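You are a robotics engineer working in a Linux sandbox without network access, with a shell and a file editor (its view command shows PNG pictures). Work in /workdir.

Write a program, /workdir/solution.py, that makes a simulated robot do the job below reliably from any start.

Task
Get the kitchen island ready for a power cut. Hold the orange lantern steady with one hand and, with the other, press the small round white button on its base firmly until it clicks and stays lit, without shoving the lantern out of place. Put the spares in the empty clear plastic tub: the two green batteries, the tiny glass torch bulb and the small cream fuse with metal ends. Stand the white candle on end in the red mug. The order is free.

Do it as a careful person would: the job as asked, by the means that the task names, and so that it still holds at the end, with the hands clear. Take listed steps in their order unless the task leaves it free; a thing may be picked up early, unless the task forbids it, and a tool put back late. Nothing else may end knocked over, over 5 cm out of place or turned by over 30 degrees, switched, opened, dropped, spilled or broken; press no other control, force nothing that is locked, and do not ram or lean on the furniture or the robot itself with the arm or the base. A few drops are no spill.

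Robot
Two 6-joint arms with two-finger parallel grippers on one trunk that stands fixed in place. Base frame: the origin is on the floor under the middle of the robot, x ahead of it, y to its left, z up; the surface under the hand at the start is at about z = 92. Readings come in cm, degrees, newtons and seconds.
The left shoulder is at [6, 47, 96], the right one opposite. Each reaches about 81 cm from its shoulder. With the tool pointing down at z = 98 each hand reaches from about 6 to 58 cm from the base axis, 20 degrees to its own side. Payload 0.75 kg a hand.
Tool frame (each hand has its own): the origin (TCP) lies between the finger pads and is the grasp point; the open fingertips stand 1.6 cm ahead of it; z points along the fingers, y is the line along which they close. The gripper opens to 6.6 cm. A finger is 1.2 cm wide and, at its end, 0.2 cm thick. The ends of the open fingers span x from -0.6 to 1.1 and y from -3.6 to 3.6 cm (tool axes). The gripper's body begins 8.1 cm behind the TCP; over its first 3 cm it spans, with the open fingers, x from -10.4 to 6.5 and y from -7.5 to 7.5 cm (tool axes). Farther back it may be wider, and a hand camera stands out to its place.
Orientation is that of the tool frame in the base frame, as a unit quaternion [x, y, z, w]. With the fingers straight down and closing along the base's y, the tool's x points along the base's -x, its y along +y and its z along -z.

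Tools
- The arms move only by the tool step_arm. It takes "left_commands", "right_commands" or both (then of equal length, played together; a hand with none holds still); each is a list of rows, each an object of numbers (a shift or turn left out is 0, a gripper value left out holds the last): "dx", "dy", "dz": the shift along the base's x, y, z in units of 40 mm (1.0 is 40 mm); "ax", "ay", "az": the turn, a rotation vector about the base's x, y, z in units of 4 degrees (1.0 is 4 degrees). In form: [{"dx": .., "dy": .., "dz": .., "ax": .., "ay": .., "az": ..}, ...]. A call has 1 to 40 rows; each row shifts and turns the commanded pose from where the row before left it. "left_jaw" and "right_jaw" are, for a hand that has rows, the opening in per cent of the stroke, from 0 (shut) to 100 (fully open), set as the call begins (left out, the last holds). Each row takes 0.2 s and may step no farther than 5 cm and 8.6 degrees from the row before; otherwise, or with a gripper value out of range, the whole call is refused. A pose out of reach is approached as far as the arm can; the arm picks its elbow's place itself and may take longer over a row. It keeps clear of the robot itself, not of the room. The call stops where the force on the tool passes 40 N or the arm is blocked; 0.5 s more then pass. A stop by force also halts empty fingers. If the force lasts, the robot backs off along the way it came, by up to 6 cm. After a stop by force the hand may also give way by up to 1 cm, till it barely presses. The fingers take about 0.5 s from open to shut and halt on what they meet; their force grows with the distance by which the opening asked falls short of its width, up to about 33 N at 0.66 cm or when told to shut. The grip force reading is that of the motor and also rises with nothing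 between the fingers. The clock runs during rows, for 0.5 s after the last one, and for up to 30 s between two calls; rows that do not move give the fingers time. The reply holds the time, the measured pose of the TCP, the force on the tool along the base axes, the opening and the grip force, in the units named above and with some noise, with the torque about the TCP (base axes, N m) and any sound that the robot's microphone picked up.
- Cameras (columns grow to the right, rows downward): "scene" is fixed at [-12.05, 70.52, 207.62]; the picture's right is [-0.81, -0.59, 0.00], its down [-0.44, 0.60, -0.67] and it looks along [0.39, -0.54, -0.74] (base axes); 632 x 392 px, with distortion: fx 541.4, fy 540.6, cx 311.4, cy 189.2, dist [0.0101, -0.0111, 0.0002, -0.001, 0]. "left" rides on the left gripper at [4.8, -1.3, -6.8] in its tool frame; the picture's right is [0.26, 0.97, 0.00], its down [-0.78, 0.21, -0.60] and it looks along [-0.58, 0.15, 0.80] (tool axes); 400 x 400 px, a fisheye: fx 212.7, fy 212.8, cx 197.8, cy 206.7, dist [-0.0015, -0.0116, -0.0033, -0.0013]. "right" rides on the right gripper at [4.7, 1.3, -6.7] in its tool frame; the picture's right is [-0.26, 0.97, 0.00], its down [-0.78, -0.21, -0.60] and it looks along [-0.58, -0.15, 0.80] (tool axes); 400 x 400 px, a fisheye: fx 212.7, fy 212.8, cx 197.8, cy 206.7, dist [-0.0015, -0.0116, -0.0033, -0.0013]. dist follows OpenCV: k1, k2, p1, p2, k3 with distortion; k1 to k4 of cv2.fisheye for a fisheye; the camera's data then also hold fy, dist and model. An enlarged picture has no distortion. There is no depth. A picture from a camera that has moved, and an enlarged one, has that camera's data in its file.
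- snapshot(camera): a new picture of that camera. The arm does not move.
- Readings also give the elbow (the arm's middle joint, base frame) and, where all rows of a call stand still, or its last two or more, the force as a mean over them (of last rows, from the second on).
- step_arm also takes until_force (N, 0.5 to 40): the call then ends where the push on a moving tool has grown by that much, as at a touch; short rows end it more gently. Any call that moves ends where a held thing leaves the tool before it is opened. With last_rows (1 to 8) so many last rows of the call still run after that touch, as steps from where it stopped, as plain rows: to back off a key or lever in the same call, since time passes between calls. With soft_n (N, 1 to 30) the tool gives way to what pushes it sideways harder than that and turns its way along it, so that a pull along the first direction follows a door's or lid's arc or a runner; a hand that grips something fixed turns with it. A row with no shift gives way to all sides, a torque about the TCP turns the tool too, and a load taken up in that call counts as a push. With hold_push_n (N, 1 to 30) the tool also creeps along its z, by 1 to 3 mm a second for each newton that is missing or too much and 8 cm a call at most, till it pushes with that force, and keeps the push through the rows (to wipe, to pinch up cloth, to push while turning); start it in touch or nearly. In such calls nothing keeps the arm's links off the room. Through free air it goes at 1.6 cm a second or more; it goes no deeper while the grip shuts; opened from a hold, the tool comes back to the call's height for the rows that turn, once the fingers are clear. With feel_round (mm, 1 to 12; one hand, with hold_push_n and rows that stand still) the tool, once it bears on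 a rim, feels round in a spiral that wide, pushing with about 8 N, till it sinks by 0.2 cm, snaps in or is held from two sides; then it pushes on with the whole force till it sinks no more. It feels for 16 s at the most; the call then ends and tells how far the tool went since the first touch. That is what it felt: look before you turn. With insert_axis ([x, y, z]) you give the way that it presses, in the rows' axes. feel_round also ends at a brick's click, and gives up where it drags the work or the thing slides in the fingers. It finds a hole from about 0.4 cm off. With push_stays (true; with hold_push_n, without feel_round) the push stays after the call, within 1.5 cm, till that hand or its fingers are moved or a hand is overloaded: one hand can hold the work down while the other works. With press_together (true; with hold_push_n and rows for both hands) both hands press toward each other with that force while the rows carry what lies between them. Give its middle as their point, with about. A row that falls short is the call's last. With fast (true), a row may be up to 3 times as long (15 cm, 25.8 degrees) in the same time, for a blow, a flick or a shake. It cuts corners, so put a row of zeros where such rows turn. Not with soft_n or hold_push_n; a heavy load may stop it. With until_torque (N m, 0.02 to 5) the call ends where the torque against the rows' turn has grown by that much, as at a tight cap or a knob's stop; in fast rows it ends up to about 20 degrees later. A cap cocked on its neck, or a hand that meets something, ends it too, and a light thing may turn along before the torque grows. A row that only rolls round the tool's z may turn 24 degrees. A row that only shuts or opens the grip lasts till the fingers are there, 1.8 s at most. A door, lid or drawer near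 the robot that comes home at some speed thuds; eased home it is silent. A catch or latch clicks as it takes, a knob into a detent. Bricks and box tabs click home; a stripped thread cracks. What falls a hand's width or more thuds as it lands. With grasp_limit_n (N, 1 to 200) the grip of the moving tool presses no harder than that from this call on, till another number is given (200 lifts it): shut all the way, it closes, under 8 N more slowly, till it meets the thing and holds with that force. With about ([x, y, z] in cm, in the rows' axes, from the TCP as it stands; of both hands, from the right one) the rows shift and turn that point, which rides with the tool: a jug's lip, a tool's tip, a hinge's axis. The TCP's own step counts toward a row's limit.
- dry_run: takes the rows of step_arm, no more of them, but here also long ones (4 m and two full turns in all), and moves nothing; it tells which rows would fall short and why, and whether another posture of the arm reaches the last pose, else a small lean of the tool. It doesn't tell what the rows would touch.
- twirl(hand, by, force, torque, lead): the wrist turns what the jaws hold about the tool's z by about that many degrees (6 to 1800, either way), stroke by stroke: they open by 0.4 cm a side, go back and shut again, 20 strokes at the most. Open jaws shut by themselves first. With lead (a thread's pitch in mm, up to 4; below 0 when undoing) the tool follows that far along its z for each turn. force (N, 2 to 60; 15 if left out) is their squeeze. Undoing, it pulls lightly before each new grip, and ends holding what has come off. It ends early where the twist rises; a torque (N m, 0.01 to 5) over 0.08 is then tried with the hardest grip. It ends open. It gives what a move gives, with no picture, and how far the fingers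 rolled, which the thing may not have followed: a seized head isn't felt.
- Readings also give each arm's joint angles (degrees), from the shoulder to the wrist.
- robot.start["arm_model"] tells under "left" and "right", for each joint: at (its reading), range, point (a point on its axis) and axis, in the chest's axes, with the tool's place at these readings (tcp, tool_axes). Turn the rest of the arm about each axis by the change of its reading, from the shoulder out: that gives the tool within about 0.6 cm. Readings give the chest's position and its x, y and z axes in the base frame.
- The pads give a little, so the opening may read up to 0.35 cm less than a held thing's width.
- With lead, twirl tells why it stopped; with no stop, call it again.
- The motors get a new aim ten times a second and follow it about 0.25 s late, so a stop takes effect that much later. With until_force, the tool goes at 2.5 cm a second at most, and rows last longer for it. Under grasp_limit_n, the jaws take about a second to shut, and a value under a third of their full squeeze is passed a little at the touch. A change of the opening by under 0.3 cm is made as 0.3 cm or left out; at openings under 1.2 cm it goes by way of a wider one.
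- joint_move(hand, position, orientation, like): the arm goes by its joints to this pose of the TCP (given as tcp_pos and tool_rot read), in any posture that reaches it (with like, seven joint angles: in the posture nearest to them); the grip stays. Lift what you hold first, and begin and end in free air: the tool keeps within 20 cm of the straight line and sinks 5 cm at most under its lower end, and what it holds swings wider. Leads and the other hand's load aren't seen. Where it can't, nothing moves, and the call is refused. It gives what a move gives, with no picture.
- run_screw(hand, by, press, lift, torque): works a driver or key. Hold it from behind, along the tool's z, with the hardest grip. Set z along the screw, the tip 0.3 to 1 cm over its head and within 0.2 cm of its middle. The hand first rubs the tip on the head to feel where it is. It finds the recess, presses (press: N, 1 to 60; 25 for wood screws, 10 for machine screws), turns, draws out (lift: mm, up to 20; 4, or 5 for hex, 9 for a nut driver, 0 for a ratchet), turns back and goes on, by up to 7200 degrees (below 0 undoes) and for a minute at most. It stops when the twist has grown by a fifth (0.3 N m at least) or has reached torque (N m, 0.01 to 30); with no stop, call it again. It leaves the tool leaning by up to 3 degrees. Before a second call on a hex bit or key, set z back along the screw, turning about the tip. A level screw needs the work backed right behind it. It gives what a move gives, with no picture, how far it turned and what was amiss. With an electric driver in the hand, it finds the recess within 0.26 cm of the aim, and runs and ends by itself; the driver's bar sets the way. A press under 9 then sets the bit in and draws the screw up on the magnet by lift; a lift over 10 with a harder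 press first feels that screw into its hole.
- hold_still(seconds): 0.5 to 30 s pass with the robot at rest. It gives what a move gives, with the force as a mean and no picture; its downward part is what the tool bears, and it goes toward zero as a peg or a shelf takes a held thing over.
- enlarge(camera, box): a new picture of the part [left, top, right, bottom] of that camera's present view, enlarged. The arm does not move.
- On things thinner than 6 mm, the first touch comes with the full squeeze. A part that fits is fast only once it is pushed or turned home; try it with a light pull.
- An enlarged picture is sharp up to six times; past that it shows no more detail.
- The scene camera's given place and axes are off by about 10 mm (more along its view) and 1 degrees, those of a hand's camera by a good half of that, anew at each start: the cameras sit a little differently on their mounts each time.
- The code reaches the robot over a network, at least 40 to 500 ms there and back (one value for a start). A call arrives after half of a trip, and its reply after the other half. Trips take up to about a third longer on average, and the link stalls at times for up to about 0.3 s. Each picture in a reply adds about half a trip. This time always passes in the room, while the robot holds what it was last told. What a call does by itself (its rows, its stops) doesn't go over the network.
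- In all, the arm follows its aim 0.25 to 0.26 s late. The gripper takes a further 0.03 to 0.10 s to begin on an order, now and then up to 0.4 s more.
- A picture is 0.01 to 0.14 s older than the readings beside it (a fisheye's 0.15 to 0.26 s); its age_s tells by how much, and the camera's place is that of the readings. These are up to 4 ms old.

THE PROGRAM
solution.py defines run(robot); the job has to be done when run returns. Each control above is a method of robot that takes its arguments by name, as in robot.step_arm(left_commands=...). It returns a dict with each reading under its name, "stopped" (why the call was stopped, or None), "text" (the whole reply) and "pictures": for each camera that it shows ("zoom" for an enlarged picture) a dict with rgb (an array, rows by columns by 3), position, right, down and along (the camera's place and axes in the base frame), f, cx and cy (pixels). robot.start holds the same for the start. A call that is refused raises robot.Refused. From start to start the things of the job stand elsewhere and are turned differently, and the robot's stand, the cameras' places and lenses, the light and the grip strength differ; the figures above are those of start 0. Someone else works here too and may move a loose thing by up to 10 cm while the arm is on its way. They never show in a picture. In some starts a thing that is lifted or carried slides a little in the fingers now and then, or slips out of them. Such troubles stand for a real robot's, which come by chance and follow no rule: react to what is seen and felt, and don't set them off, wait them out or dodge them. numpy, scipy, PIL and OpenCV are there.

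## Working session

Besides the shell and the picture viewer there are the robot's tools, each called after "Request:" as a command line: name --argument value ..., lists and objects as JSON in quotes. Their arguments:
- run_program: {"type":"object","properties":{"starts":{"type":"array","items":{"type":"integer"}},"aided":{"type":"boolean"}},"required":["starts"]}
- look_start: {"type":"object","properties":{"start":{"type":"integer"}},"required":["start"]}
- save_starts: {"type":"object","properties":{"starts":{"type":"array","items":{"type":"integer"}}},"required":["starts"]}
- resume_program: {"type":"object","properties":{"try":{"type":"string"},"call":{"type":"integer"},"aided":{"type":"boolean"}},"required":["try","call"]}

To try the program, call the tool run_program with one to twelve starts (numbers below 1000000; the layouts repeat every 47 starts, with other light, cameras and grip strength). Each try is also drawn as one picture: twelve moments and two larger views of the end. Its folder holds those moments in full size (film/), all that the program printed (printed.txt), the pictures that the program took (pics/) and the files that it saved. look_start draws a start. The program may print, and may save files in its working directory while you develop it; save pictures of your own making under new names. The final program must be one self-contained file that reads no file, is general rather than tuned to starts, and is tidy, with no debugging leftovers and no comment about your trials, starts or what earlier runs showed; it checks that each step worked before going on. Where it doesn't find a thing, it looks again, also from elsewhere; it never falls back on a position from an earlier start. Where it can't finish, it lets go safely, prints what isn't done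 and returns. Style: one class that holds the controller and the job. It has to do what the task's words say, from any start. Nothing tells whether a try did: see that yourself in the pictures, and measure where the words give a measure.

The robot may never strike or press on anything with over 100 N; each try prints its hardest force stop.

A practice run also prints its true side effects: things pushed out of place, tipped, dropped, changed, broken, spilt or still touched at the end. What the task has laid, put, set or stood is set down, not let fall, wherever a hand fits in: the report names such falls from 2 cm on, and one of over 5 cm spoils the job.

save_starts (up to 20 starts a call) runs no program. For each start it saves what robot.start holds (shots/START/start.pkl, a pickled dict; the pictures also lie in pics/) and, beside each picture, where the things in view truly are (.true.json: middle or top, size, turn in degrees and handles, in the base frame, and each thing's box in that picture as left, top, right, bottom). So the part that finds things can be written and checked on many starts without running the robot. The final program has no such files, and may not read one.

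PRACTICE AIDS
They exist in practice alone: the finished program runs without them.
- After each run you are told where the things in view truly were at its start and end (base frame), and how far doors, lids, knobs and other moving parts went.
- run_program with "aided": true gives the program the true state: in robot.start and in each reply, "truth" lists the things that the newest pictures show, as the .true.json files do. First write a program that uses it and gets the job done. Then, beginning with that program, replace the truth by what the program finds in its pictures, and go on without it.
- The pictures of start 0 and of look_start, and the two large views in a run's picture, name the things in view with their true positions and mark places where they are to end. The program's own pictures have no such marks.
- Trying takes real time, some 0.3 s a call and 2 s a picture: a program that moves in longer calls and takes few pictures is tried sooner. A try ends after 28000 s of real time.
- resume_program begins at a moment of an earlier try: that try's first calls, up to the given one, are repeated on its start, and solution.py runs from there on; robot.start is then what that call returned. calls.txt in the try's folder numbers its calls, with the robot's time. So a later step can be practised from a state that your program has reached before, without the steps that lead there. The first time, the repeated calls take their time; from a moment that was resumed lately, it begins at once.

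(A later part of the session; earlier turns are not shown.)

View /tmp/a.png

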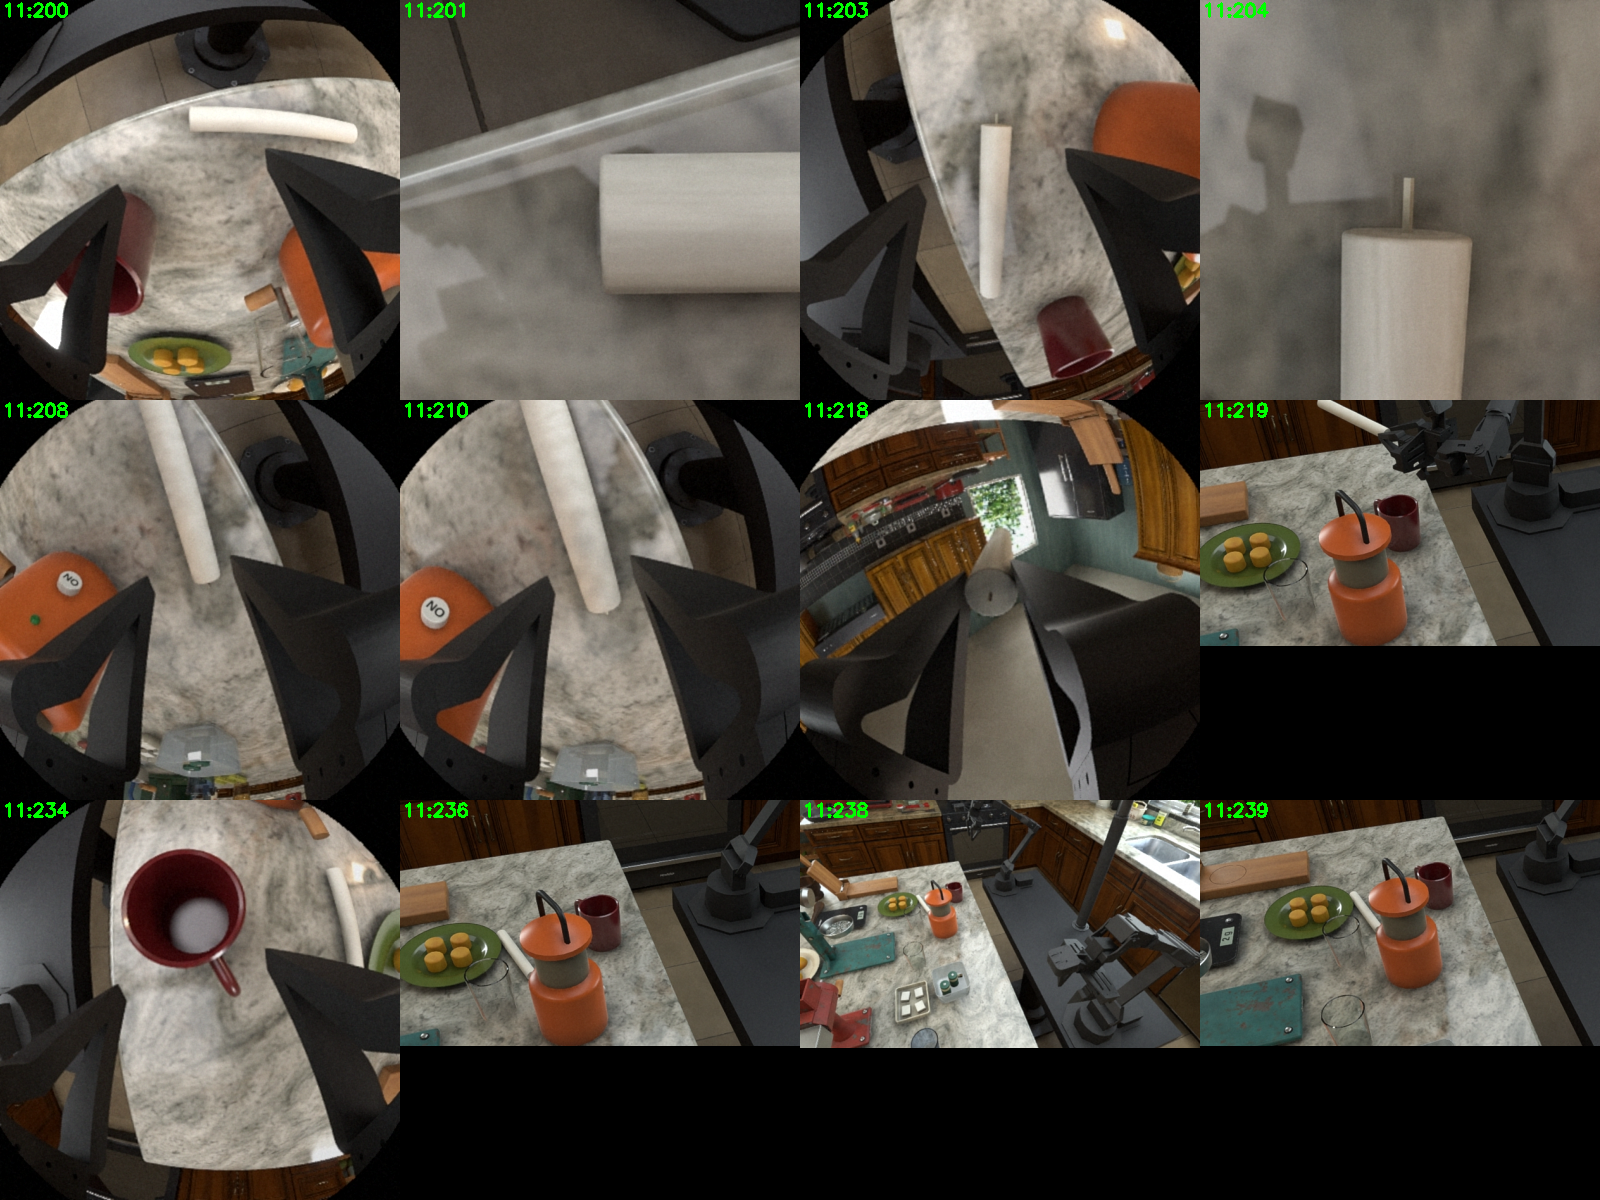

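```bash
cd /workdir && python3 dev/tubs.py 033 46,52.7,10 1001,45.1,-9.6 2040,53.6,7.5 3008,48.8,16.1 4004,62.4,18.3 5005,52.9,4.3 7007,51.7,8.9 8008,56.7,9.8 9009,55.9,15.7 11011,51.7,20.4 12012,53.2,3.9 14014,50.8,26.7 && cp /tmp/a.png /tmp/tubs033.png; cat src/10_geom.py src/20_views.py
```

```text
# ---------------------------------------------------------------- geometry

def unit(v):
    v = np.asarray(v, float)
    return v / (np.linalg.norm(v, axis=-1, keepdims=True) + 1e-12)


def length(v):
    return np.sqrt(np.einsum("...i,...i", v, v))


def turn(vector):
    """The rotation matrix of a rotation vector."""
    return Rotation.from_rotvec(vector, degrees=True).as_matrix()


def turn_between(start, end):
    """The rotation vector that takes one orientation to another."""
    return Rotation.from_matrix(end @ np.swapaxes(start, -1, -2)).as_rotvec(degrees=True)


def about(axis, angle):
    """Rotation matrices about the x (0), y (1) or z (2) axis."""
    angle = np.radians(angle)
    i, j = (axis + 1) % 3, (axis + 2) % 3
    matrix = np.zeros(np.shape(angle) + (3, 3))
    matrix[..., axis, axis] = 1
    matrix[..., i, i] = matrix[..., j, j] = np.cos(angle)
    matrix[..., j, i] = np.sin(angle)
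    matrix[..., i, j] = -np.sin(angle)
    return matrix


def heading(angle):
    return about(2, angle)[..., 0]


def bearing(v):
    return np.degrees(np.arctan2(v[..., 1], v[..., 0]))


def wrap(angle):
    return (angle + 180) % 360 - 180


def frame(z, y):
    """Tool orientations that point along z and close as nearly as may be along y."""
    z = unit(z)
    x = unit(np.cross(y, z))
    return np.stack(np.broadcast_arrays(x, np.cross(z, x), z), axis=-1)


def at_height(point, height):
    return np.array([point[0], point[1], TOP + height])


def among(options, index):
    """Some or one of a set of options, whose properties are arrays."""
    return SimpleNamespace(**{name: values[index] for name, values in vars(options).items()})


def cheapest(plans):
    """The cheapest of some plans, or None if none is possible."""
    return min((plan for plan in plans if plan and np.isfinite(plan.cost)), key=lambda plan: plan.cost, default=None)


def ring(centre, axis, radius, count=24):
    a = unit(np.cross(axis, UP if abs(unit(axis)[2]) < 0.9 else [1.0, 0, 0]))
    b = np.cross(unit(axis), a)
    angle = np.linspace(0, 2 * np.pi, count, endpoint=False)[:, None]
    return centre + radius * (a * np.cos(angle) + b * np.sin(angle))


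# -------------------------------------------------------------- kinematics

def make_arm(name, start):
    """An arm's dimensions and state. Mirrored joints are given a common sense."""
    model = start["arm_model"][name]
    joints = [i for i, (low, high) in enumerate(model["range"]) if high > low]
    points, axes = np.array(model["point"])[joints], np.array(model["axis"])[joints]
    shoulder, elbow, wrist, tcp = points[1], points[2], points[4], np.array(model["tcp"])
    sense = np.ones(6)
    sense[[0, 3, 5]] = np.sign([axes[0] @ UP, axes[3] @ (wrist - elbow), axes[5] @ (tcp - wrist)])
    q = np.array(model["at"])[joints] * sense
    lean = np.degrees(np.arctan2((elbow - shoulder) @ heading(q[0]), (elbow - shoulder)[2]))
    limits = np.sort(np.array(model["range"])[joints] * sense[:, None], axis=1)
    return SimpleNamespace(
        name=name, joints=joints, sense=sense, low=limits[:, 0], high=limits[:, 1],
        shoulder=shoulder + start["chest position"], crook=lean - q[1],
        links=length([elbow - shoulder, wrist - elbow, tcp - wrist]),
        way=np.ones(6), friction=np.full(6, 0.8), aim=None, burden=np.zeros(3),
        offsets=np.zeros(6), slip=np.zeros(6), fixes=[], lens=None, lens_axes=None, lens_error=np.zeros(3),
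        opening=STROKE, held=None, way_out=None)


def chain(arm, q):
    """Elbow, wrist and TCP positions, and the forearm's and the tool's orientations."""
    q = np.asarray(q, float)
    swing = about(2, q[..., 0])
    elbow = arm.shoulder + arm.links[0] * (swing @ about(1, q[..., 1] + arm.crook))[..., 2]
    forearm = swing @ about(1, q[..., 1] + q[..., 2]) @ about(2, q[..., 3])
    wrist = elbow + arm.links[1] * forearm[..., 2]
    tool = forearm @ about(1, q[..., 4]) @ about(2, q[..., 5])
    return elbow, wrist, wrist + arm.links[2] * tool[..., 2], forearm, tool


def forward(arm, q):
    _, _, tcp, _, tool = chain(arm, q)
    return tcp, tool


def inverse(arm, tcp, tool, branch):
    """Joint angles for tool poses; branch is the sign of the wrist's bend."""
    upper, lower, hand = arm.links
    reach = tcp - hand * tool[..., 2] - arm.shoulder
    span = length(reach)
    bend = np.arccos(np.clip((span ** 2 - upper ** 2 - lower ** 2) / (2 * upper * lower), -1, 1))
    lean = np.arccos(reach[..., 2] / span) - np.arctan2(lower * np.sin(bend), upper + lower * np.cos(bend))
    swing, lean, bend = bearing(reach), np.degrees(lean), np.degrees(bend)
    rest = np.swapaxes(about(2, swing) @ about(1, lean + bend), -1, -2) @ tool
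    roll = np.arctan2(branch * rest[..., 1, 2], branch * rest[..., 0, 2])
    pitch = branch * np.arccos(np.clip(rest[..., 2, 2], -1, 1))
    spin = np.arctan2(branch * rest[..., 2, 1], -branch * rest[..., 2, 0])
    return np.stack([swing, lean - arm.crook, bend + arm.crook, *np.degrees([roll, pitch, spin])], axis=-1)


def comfort(arm, q):
    """Degrees to the nearest joint limit or singular posture; negative if there is none to spare."""
    motor = q - arm.offsets
    limits = np.minimum(motor - arm.low - 4, arm.high - 4 - motor).min(axis=-1)
    elbow = np.minimum(q[..., 2] - arm.crook - 27, 150 - q[..., 2])
    return np.minimum(limits, np.minimum(elbow, np.abs(q[..., 4]) - 11))


def effort(start, end):
    """A small cost for going from one posture to another, most for bending the wrist the other way."""
    return np.abs(end - start) @ [1, 1, 1, 1, 1, 0.6] / 100 + (start[..., 4] * end[..., 4] < 0)


def joint_torques(arm, q, force):
    """The torques (N m) with which the fingertips exert a force."""
    elbow, wrist, tcp, forearm, tool = chain(arm, q)
    across = about(2, q[0])[:, 1]
    axes = np.array([UP, across, across, forearm[:, 2], forearm[:, 1], tool[:, 2]])
    levers = tcp + tool @ TIP - np.array([arm.shoulder, arm.shoulder, elbow, wrist, wrist, wrist])
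    return np.cross(axes, levers) @ force / 100


def trail(arm, q, way):
    """How far the aim has to lead each joint that moves forward (way 1) or backward (-1)."""
    reach = length((chain(arm, q)[1] - arm.shoulder)[:2])
    sag = np.array([0, 0.3 + 0.018 * reach, 0.3, 0, 0.1, 0])
    return way * arm.friction * [0.2, 0.14 + 0.018 * reach, 0.45, 0.3, 0.3, 0.3] - sag


# -------------------------------------------------------------- collisions

def hand_spheres(arm, opening):
    """Spheres (x, y, z, radius) in the tool frame that cover the hand."""
    side = 1 if arm.shoulder[1] < 0 else -1
    spheres = [(0, 0, -20, 4.0), (0, 0, -15.5, 3.8), (-1, 0, -11.5, 3.3), (-5, 0, -11.3, 2.2),
               (-8.2, 0, -11, 3.2), (5.2, 1.45 * side, -7.6, 1.4), (3.3, 1.45 * side, -8.1, 0.8)]
    spheres += [(x, y, -8.5, 1.45) for x in (-1.2, 1.2) for y in np.linspace(-6.4, 6.4, 7)]
    for back, radius in ((0.15, 0.15), (0.7, 0.26), (1.4, 0.4), (2.3, 0.58), (3.5, 0.82), (5.0, 1.12), (7.0, 1.3)):
        spread = min(TIP_HALF_WIDTH + 0.35 * back, 2.8) - radius
        middle = TIP[0] * max(0.0, 1 - back / 7)
        spheres += [(middle + x, sign * (opening / 2 + radius), TIP[2] - back, radius)
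                    for x in (-spread, 0, spread) for sign in (-1, 1)]
    return np.array(spheres, float)


def arm_spheres(arm, q, opening, load=None):
    """Centres and radii of the spheres that cover an arm, its hand and the load, given as spheres in the tool frame."""
    elbow, wrist, tcp, _, tool = chain(arm, q)
    local = hand_spheres(arm, opening)
    if load is not None:
        local = np.vstack([local, load])
    hand = tcp[..., None, :] + local[:, :3] @ np.swapaxes(tool, -1, -2)
    links = [arm.shoulder + (elbow - arm.shoulder) * t for t in (0.6, 0.8, 1.0)]
    links += [elbow + (wrist - elbow) * t for t in (0.17, 0.33, 0.5, 0.67, 0.83)]
    centres = np.concatenate([np.stack(links, axis=-2), hand], axis=-2)
    return centres, np.r_[np.full(len(links), 3.8), local[:, 3]]


def box_distance(a, b):
    """Signed distance from a rectangle, given how far a point lies beyond each pair of sides."""
    return np.hypot(np.maximum(a, 0), np.maximum(b, 0)) + np.minimum(np.maximum(a, b), 0)


def cylinder(start, end, radius):
    """A cylinder with flat ends, as a distance function."""
    axis, middle, half = unit(end - start), (start + end) / 2, length(end - start) / 2

    def distance(p):
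        along = (p - middle) @ axis
        return box_distance(length(p - middle - along[..., None] * axis) - radius, np.abs(along) - half)
    return distance


def rod(start, end, radius):
    """A rod with round ends, as a distance function."""
    def distance(p):
        along = np.clip(np.sum((p - start) * (end - start), axis=-1) / (length(end - start) ** 2 + 1e-9), 0, 1)
        return length(p - start - along[..., None] * (end - start)) - radius
    return distance


MAST = rod(np.array([-3.0, 0, TOP]), np.array([-3.0, 0, 200]), 9.0)


def worktop(p):
    return p[..., 2] - TOP


def eased(solid, point, radius=3.0):
    """A solid that gives way round a point where the fingertips are meant to come close."""
    return lambda p: solid(p) + radius / 2 * np.exp(-(length(p - point) / radius) ** 4)


def clearance(centres, radii, solids):
    """The least gap between sets of spheres and any of the solids."""
    gap = np.full(centres.shape[:-2], 8.0)
    for solid in solids:
        if centres.size and solid(centres[..., ::9, :]).min() < 22:
            gap = np.minimum(gap, (solid(centres) - radii).min(axis=-1))
    return gap


def arm_solids(arm, q):
    """An arm at rest, as solids for the other one to avoid."""
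    elbow, wrist, tcp, _, tool = chain(arm, q)
    half = arm.opening / 2 + 1
    rods = [((0, 0, -20), (0, 0, -11.5), 4.0), ((-3, 0, -11), (-8.2, 0, -11), 3.2),
            ((0, -6, -8.5), (0, 6, -8.5), 2.7), ((0, 0, -8), (5.2, 0, -7.6), 2.9),
            ((0, -half, -4.5), (0, half, -4.5), 3.0), ((0, -half, 0.3), (0, half, 0.3), 1.4)]
    return ([rod(arm.shoulder, elbow, 4.5), rod(elbow, wrist, 4.0)]
            + [rod(tcp + tool @ start, tcp + tool @ end, radius) for start, end, radius in rods])


def own_gap(arm, q, centres, radii):
    """The gap between a hand, with its load, and the links of its own arm."""
    elbow, wrist = (point[..., None, :] for point in chain(arm, q)[:2])
    links = [rod(elbow, wrist, 2.8), rod(arm.shoulder, elbow, 4.0), rod(arm.shoulder - 12 * UP, arm.shoulder, 9.0)]
    return clearance(centres[..., 11:, :], radii[11:], links)


# ------------------------------------------------------- cameras and chart

def make_view(picture):
    """A picture with its camera; seen marks the pixels that show the room."""
    rgb = picture["rgb"]
    return SimpleNamespace(
        rgb=rgb, seen=np.ones(rgb.shape[:2], np.uint8), cues={}, white=None,
        position=np.array(picture["position"], float),
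        axes=Rotation.from_matrix(np.stack([picture[a] for a in ("right", "down", "along")], 1)).as_matrix(),
        focal=np.array([picture["f"], picture.get("fy", picture["f"])]),
        centre=np.array([picture["cx"], picture["cy"]]),
        model=picture.get("model"), dist=picture.get("dist"))


def moved(view, change):
    """The view with its camera shifted and turned."""
    return SimpleNamespace(**{**vars(view), "position": view.position + change[:3],
                              "axes": turn(change[3:]) @ view.axes})


def project(view, points):
    """The pixels at which a view shows some points."""
    x, y, z = np.moveaxis((points - view.position) @ view.axes, -1, 0)
    k = view.dist
    if view.model == "fisheye":
        off = np.hypot(x, y) + 1e-9
        angle = np.minimum(np.arctan2(off, z), 1.5)
        a2 = angle ** 2
        scale = angle * (1 + a2 * (k[0] + a2 * (k[1] + a2 * (k[2] + a2 * k[3])))) / off
        x, y = x * scale, y * scale
    else:
        x, y = x / np.maximum(z, 0.1), y / np.maximum(z, 0.1)
        if view.model == "radial":
            r2 = np.minimum(x * x + y * y, 2)
            scale = 1 + r2 * (k[0] + r2 * (k[1] + r2 * k[4]))
            x, y = (x * scale + 2 * k[2] * x * y + k[3] * (r2 + 2 * x * x),
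                    y * scale + k[2] * (r2 + 2 * y * y) + 2 * k[3] * x * y)
    return view.centre + view.focal * np.stack([x, y], axis=-1)


def sample(image, pixels):
    """An image's values at some pixels; zero outside it."""
    count = pixels.size // 2
    grid = np.resize(np.clip(pixels, -9, 9999).astype(np.float32), (count // 256 + 1, 256, 2))
    values = cv2.remap(image.astype(np.float32, copy=False), grid, None, cv2.INTER_LINEAR)
    return values.reshape((-1,) + image.shape[2:])[:count].reshape(pixels.shape[:-1] + image.shape[2:])


def blur(image, sigma):
    return cv2.GaussianBlur(image.astype(np.float32, copy=False), (0, 0), sigma)


def masked_blur(image, mask, sigma):
    return blur(image * mask, sigma) / (blur(mask, sigma) + 1e-3)


def grow(mask, radius):
    """A mask widened by some pixels, or narrowed if the radius is negative."""
    kernel = cv2.getStructuringElement(cv2.MORPH_ELLIPSE, (2 * abs(radius) + 1,) * 2)
    return (cv2.dilate if radius > 0 else cv2.erode)(mask.astype(np.uint8), kernel)


def paint(canvas, pixels, value):
    """Fills the convex outline of some pixels."""
    hull = cv2.convexHull(np.round(np.clip(pixels, -3000, 3000) * 16).astype(np.int32))
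    cv2.fillConvexPoly(canvas, hull, value, cv2.LINE_8, 4)


def finger_outline(side, opening):
    """Points along the edges of one finger, in the tool frame."""
    back = np.linspace(0, 7.5, 16)
    spread = np.minimum(TIP_HALF_WIDTH + 0.36 * back, 2.9)
    middle = TIP[0] * (1 - back / 7.5)
    faces = (0.05 * back, np.minimum(0.15 + 0.43 * back, 2.7))
    return np.vstack([np.stack([middle + edge * spread, side * (opening / 2 + face), TIP[2] - back], 1)
                      for edge in (-1, 1) for face in faces])


def plane_grid(low, shape, height=0.0, cell=CELL):
    x, y = np.meshgrid(*(low[i] + cell * np.arange(shape[i]) for i in (0, 1)), indexing="ij")
    return np.stack([x, y, np.full_like(x, TOP + height)], axis=-1)


def footprint(view, slope=2.2):
    """The window of the chart that a view shows well, its points, pixels and valid cells."""
    coarse = plane_grid(CHART_LOW, np.array(CHART_SHAPE) // 12, cell=12 * CELL)

    def shown(points):
        pixels, ray = project(view, points), points - view.position
        return pixels, (sample(view.seen, pixels) > 0.99) & (length(ray[..., :2]) < -slope * ray[..., 2])

    cells = 12 * np.argwhere(shown(coarse)[1])
    if len(cells) < 8:
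        return None
    low, high = np.maximum(cells.min(0) - 12, 0), np.minimum(cells.max(0) + 12, CHART_SHAPE)
    points = plane_grid(CHART_LOW + CELL * low, high - low)
    return (slice(low[0], high[0]), slice(low[1], high[1])), points, *shown(points)


def worktop_colour(view):
    """The colour of the worktop in a view: the commonest bright, greyish one on its plane."""
    points = plane_grid(WORK_LOW, (WORK_HIGH - WORK_LOW).astype(int) * 2, cell=0.5)
    pixels = project(view, points)
    colours = sample(view.rgb, pixels)[sample(view.seen, pixels) > 0.99]
    if len(colours) < 200:
        colours = view.rgb[view.seen > 0].astype(float)
    level = colours.mean(1)
    grey = np.ptp(colours, axis=1) < 0.33 * level + 1
    if grey.sum() < 50:
        return np.full(3, 170.0)
    return np.median(colours[grey & (level > 0.72 * np.percentile(level[grey], 85))], axis=0)


def tones(view):
    """Per pixel and relative to the worktop: log brightness, log red/green and log green/blue."""
    if "tones" not in view.cues:
        logs = np.log((view.rgb + np.float32(6)) / (view.white + 6).astype(np.float32))
        view.cues["tones"] = np.stack([np.log(np.exp(logs).mean(2)), logs[..., 0] - logs[..., 1],
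                                       logs[..., 1] - logs[..., 2]], axis=-1)
    return view.cues["tones"]


def grain(view):
    """The worktop's grain as seen from above: window, points, pixels, pattern and valid cells."""
    found = footprint(view)
    if found is None:
        return None
    window, points, pixels, valid = found
    tone = sample(tones(view), pixels)
    soft = blur(tone, 1.5)
    valid = grow(valid & (soft[..., 0] > -0.85) & (length(soft[..., 1:]) < 0.17), -2).astype(np.float32)
    detail = masked_blur(tone[..., 0], valid, 1.2) - masked_blur(tone[..., 0], valid, 5)
    strength = np.sqrt(masked_blur(detail ** 2, valid, 12) + 5e-5)
    return window, points, pixels, np.clip(detail / strength, -2, 2) * valid, valid


def match_grain(chart, view, search, half):
    """Finds patches of a view in the chart. Gives where they seem to lie, where they do, and their number."""
    found = grain(view)
    if found is None:
        return np.zeros((0, 3)), np.zeros((0, 3)), 0
    window, points, _, pattern, valid = found
    padded = cv2.copyMakeBorder(chart, *[search + half] * 4, cv2.BORDER_CONSTANT, value=0)
    usable = cv2.blur(valid * (chart[window] != 0), (2 * half,) * 2, borderType=cv2.BORDER_CONSTANT) > 0.65
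    usable[:half], usable[-half:], usable[:, :half], usable[:, -half:] = False, False, False, False
    stride = int(np.clip(np.sqrt(usable.sum() / 220), half // 2, 40))
    tried = stride * np.argwhere(usable[::stride, ::stride])
    seems, lies = [], []
    for i, j in tried:
        patch = pattern[i - half:i + half, j - half:j + half]
        row, col, size = i + window[0].start, j + window[1].start, 2 * (search + half)
        fit = cv2.matchTemplate(padded[row:row + size, col:col + size], patch, cv2.TM_CCORR)
        a, b = np.unravel_index(fit.argmax(), fit.shape)
        if 0 < min(a, b) and max(a, b) < 2 * search and fit[a, b] > 0.3 * np.sum(patch ** 2):
            fine = [(low - high) / (2 * (low - 2 * peak + high) - 1e-9)
                    for low, peak, high in (fit[a - 1:a + 2, b], fit[a, b - 1:b + 2])]
            seems.append(points[i, j])
            lies.append(points[i, j] + CELL * np.array([a - search + fine[0], b - search + fine[1], 0]))
    return np.array(seems), np.array(lies), len(tried)


def register(chart, view, doubt):
    """Corrects a hand camera's pose by the chart, or gives None if the match is poor.

    doubt is how many times the usual error the pose may be off.
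    """
    change, spread = np.zeros(6), doubt * np.array([0.5, 0.5, 0.5, 1.0, 1.0, 1.0])
    for search, half, tolerance in ((int(20 * doubt), 18, 0.2 + 0.1 * doubt), (9, 13, 0.2), (4, 13, 0.15)):
        guess = moved(view, change)
        seems, lies, tried = match_grain(chart, guess, search, half)
        if len(seems) < 10:
            return None
        agree = cv2.findHomography(seems[:, :2], lies[:, :2], cv2.RANSAC, tolerance, maxIters=6000)[1].ravel() > 0
        if agree.sum() < 10:
            return None
        points, pixels = lies[agree], project(guess, seems[agree])
        change = least_squares(lambda c: np.r_[(project(moved(view, c), points) - pixels).ravel() / 1.5, c / spread],
                               change, loss="soft_l1", f_scale=0.5).x
    fixed = moved(view, change)
    misfit = np.median(length(project(fixed, points) - pixels))
    if len(points) < max(14, 0.45 * tried) or misfit > 1.5 or np.abs(change / spread).max() > 5:
        return None
    fixed.points, fixed.pixels = points, pixels
    return fixed


def finger_corners(opening):
    """The corners of both fingertips that face the hand camera, in the tool frame."""
    return np.array([TIP + [TIP_HALF_WIDTH, side * (opening / 2 + 0.1), 0] for side in (-1, 1)])


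def camera_offset(views, opening):
    """How far a hand camera sits from its given place, judged by where it sees the open fingertips.

    The views are given in the tool frame. Only the fingers are dark in all of them.
    """
    level = np.max([tones(view)[..., 0] for view in views], axis=0)
    level = cv2.resize(np.exp(np.minimum(level, 0)), None, fx=4, fy=4, interpolation=cv2.INTER_CUBIC)
    view, corners, found = views[0], finger_corners(opening), []
    blobs = cv2.connectedComponents(grow(grow(level < 0.55, -3), 3))[1]
    for side, corner in zip((-1, 1), corners):
        expected = project(view, corner)
        edges = unit(project(view, corner + np.array([[-1, 0, 0], [0.36, 0.43 * side, -1]])) - expected)
        rows, cols = np.nonzero(blobs)
        pixels = (np.stack([cols, rows], 1) - 1.5) / 4
        labels = blobs[rows, cols]
        body = length(pixels - project(view, corner + [0, 0.9 * side, -2.5])) < 45
        if not body.any():
            return None
        pixels = pixels[(labels == np.bincount(labels[body]).argmax()) & (length(pixels - expected) < 60)]
        if not len(pixels):
            return None
        ahead = pixels @ -unit(edges.sum(0))
        found.append(pixels[ahead > ahead.max() - 0.3].mean(0))
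    fit = least_squares(lambda shift: (project(view, corners - shift) - found).ravel(), np.zeros(3))
    return fit.x if np.abs(fit.fun).max() < 3.5 and length(fit.x) < 4 else None


def front_edge(view):
    """The x of the worktop's edge that faces the robot, beyond which the darker floor shows."""
    points = plane_grid([CHART_LOW[0], -50], (170, 400), cell=0.25)
    pixels = project(view, points)
    levels, seen = np.exp(sample(tones(view), pixels)[..., 0]), sample(view.seen, pixels) > 0.99
    profile = [np.percentile(row[shown], 65) if shown.sum() > 20 else 0 for row, shown in zip(levels, seen)]
    return points[np.argmin(np.cumsum(np.minimum(profile, 1) - 0.76)), 0, 0]


def spaced(low, high, size):
    """Where to begin pieces of a size so that they cover a range and overlap a little."""
    count = max(1, int(np.ceil((high - low - 0.06 * size) / (0.94 * size))))
    return np.linspace(low, high - size, count) if count > 1 else [(low + high - size) / 2]


def mosaic(tiles, whole):
    """Joins enlargements of one camera, evening out their exposure by its whole picture."""
    focal = tiles[0].focal
    corners = np.array([(corner - tile.centre) / tile.focal * focal for tile in tiles
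                        for corner in (np.zeros(2), np.array(tile.rgb.shape[1::-1]))])
    centre, size = -corners.min(0), tuple(np.ptp(corners, axis=0).astype(int).tolist())
    total, weight = np.zeros(size[::-1] + (3,), np.float32), np.zeros(size[::-1], np.float32)
    for tile in tiles:
        rows, cols = tile.rgb.shape[:2]
        pixels = np.stack(np.meshgrid(np.arange(8, cols, 8), np.arange(8, rows, 8)), axis=-1).astype(float)
        rays = np.dstack([(pixels - tile.centre) / tile.focal, np.ones(pixels.shape[:2])]) @ tile.axes.T
        own, wanted = sample(blur(tile.rgb, 2), pixels), sample(whole.rgb, project(whole, tile.position + 100 * rays))
        usable = (own.min(2) > 40) & (own.max(2) < 245) & (wanted.min(2) > 40)
        gain = np.median(wanted[usable] / own[usable], axis=0) if usable.sum() > 20 else np.ones(3)
        scale = focal / tile.focal
        warp = np.c_[np.diag(scale), centre - scale * tile.centre]
        inside = np.minimum.outer(np.minimum(np.arange(rows), np.arange(rows)[::-1]),
                                  np.minimum(np.arange(cols), np.arange(cols)[::-1]))
        share = cv2.warpAffine(np.clip(inside - 2, 0, 20).astype(np.float32), warp, size)
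        evened = (tile.rgb * gain).astype(np.float32)
        total += share[..., None] * cv2.warpAffine(evened, warp, size, flags=cv2.INTER_CUBIC)
        weight += share
    return SimpleNamespace(**{**vars(tiles[0]), "centre": centre, "seen": (weight > 0).astype(np.uint8),
                              "rgb": np.clip(total / np.maximum(weight, 1e-6)[..., None], 0, None)})
```

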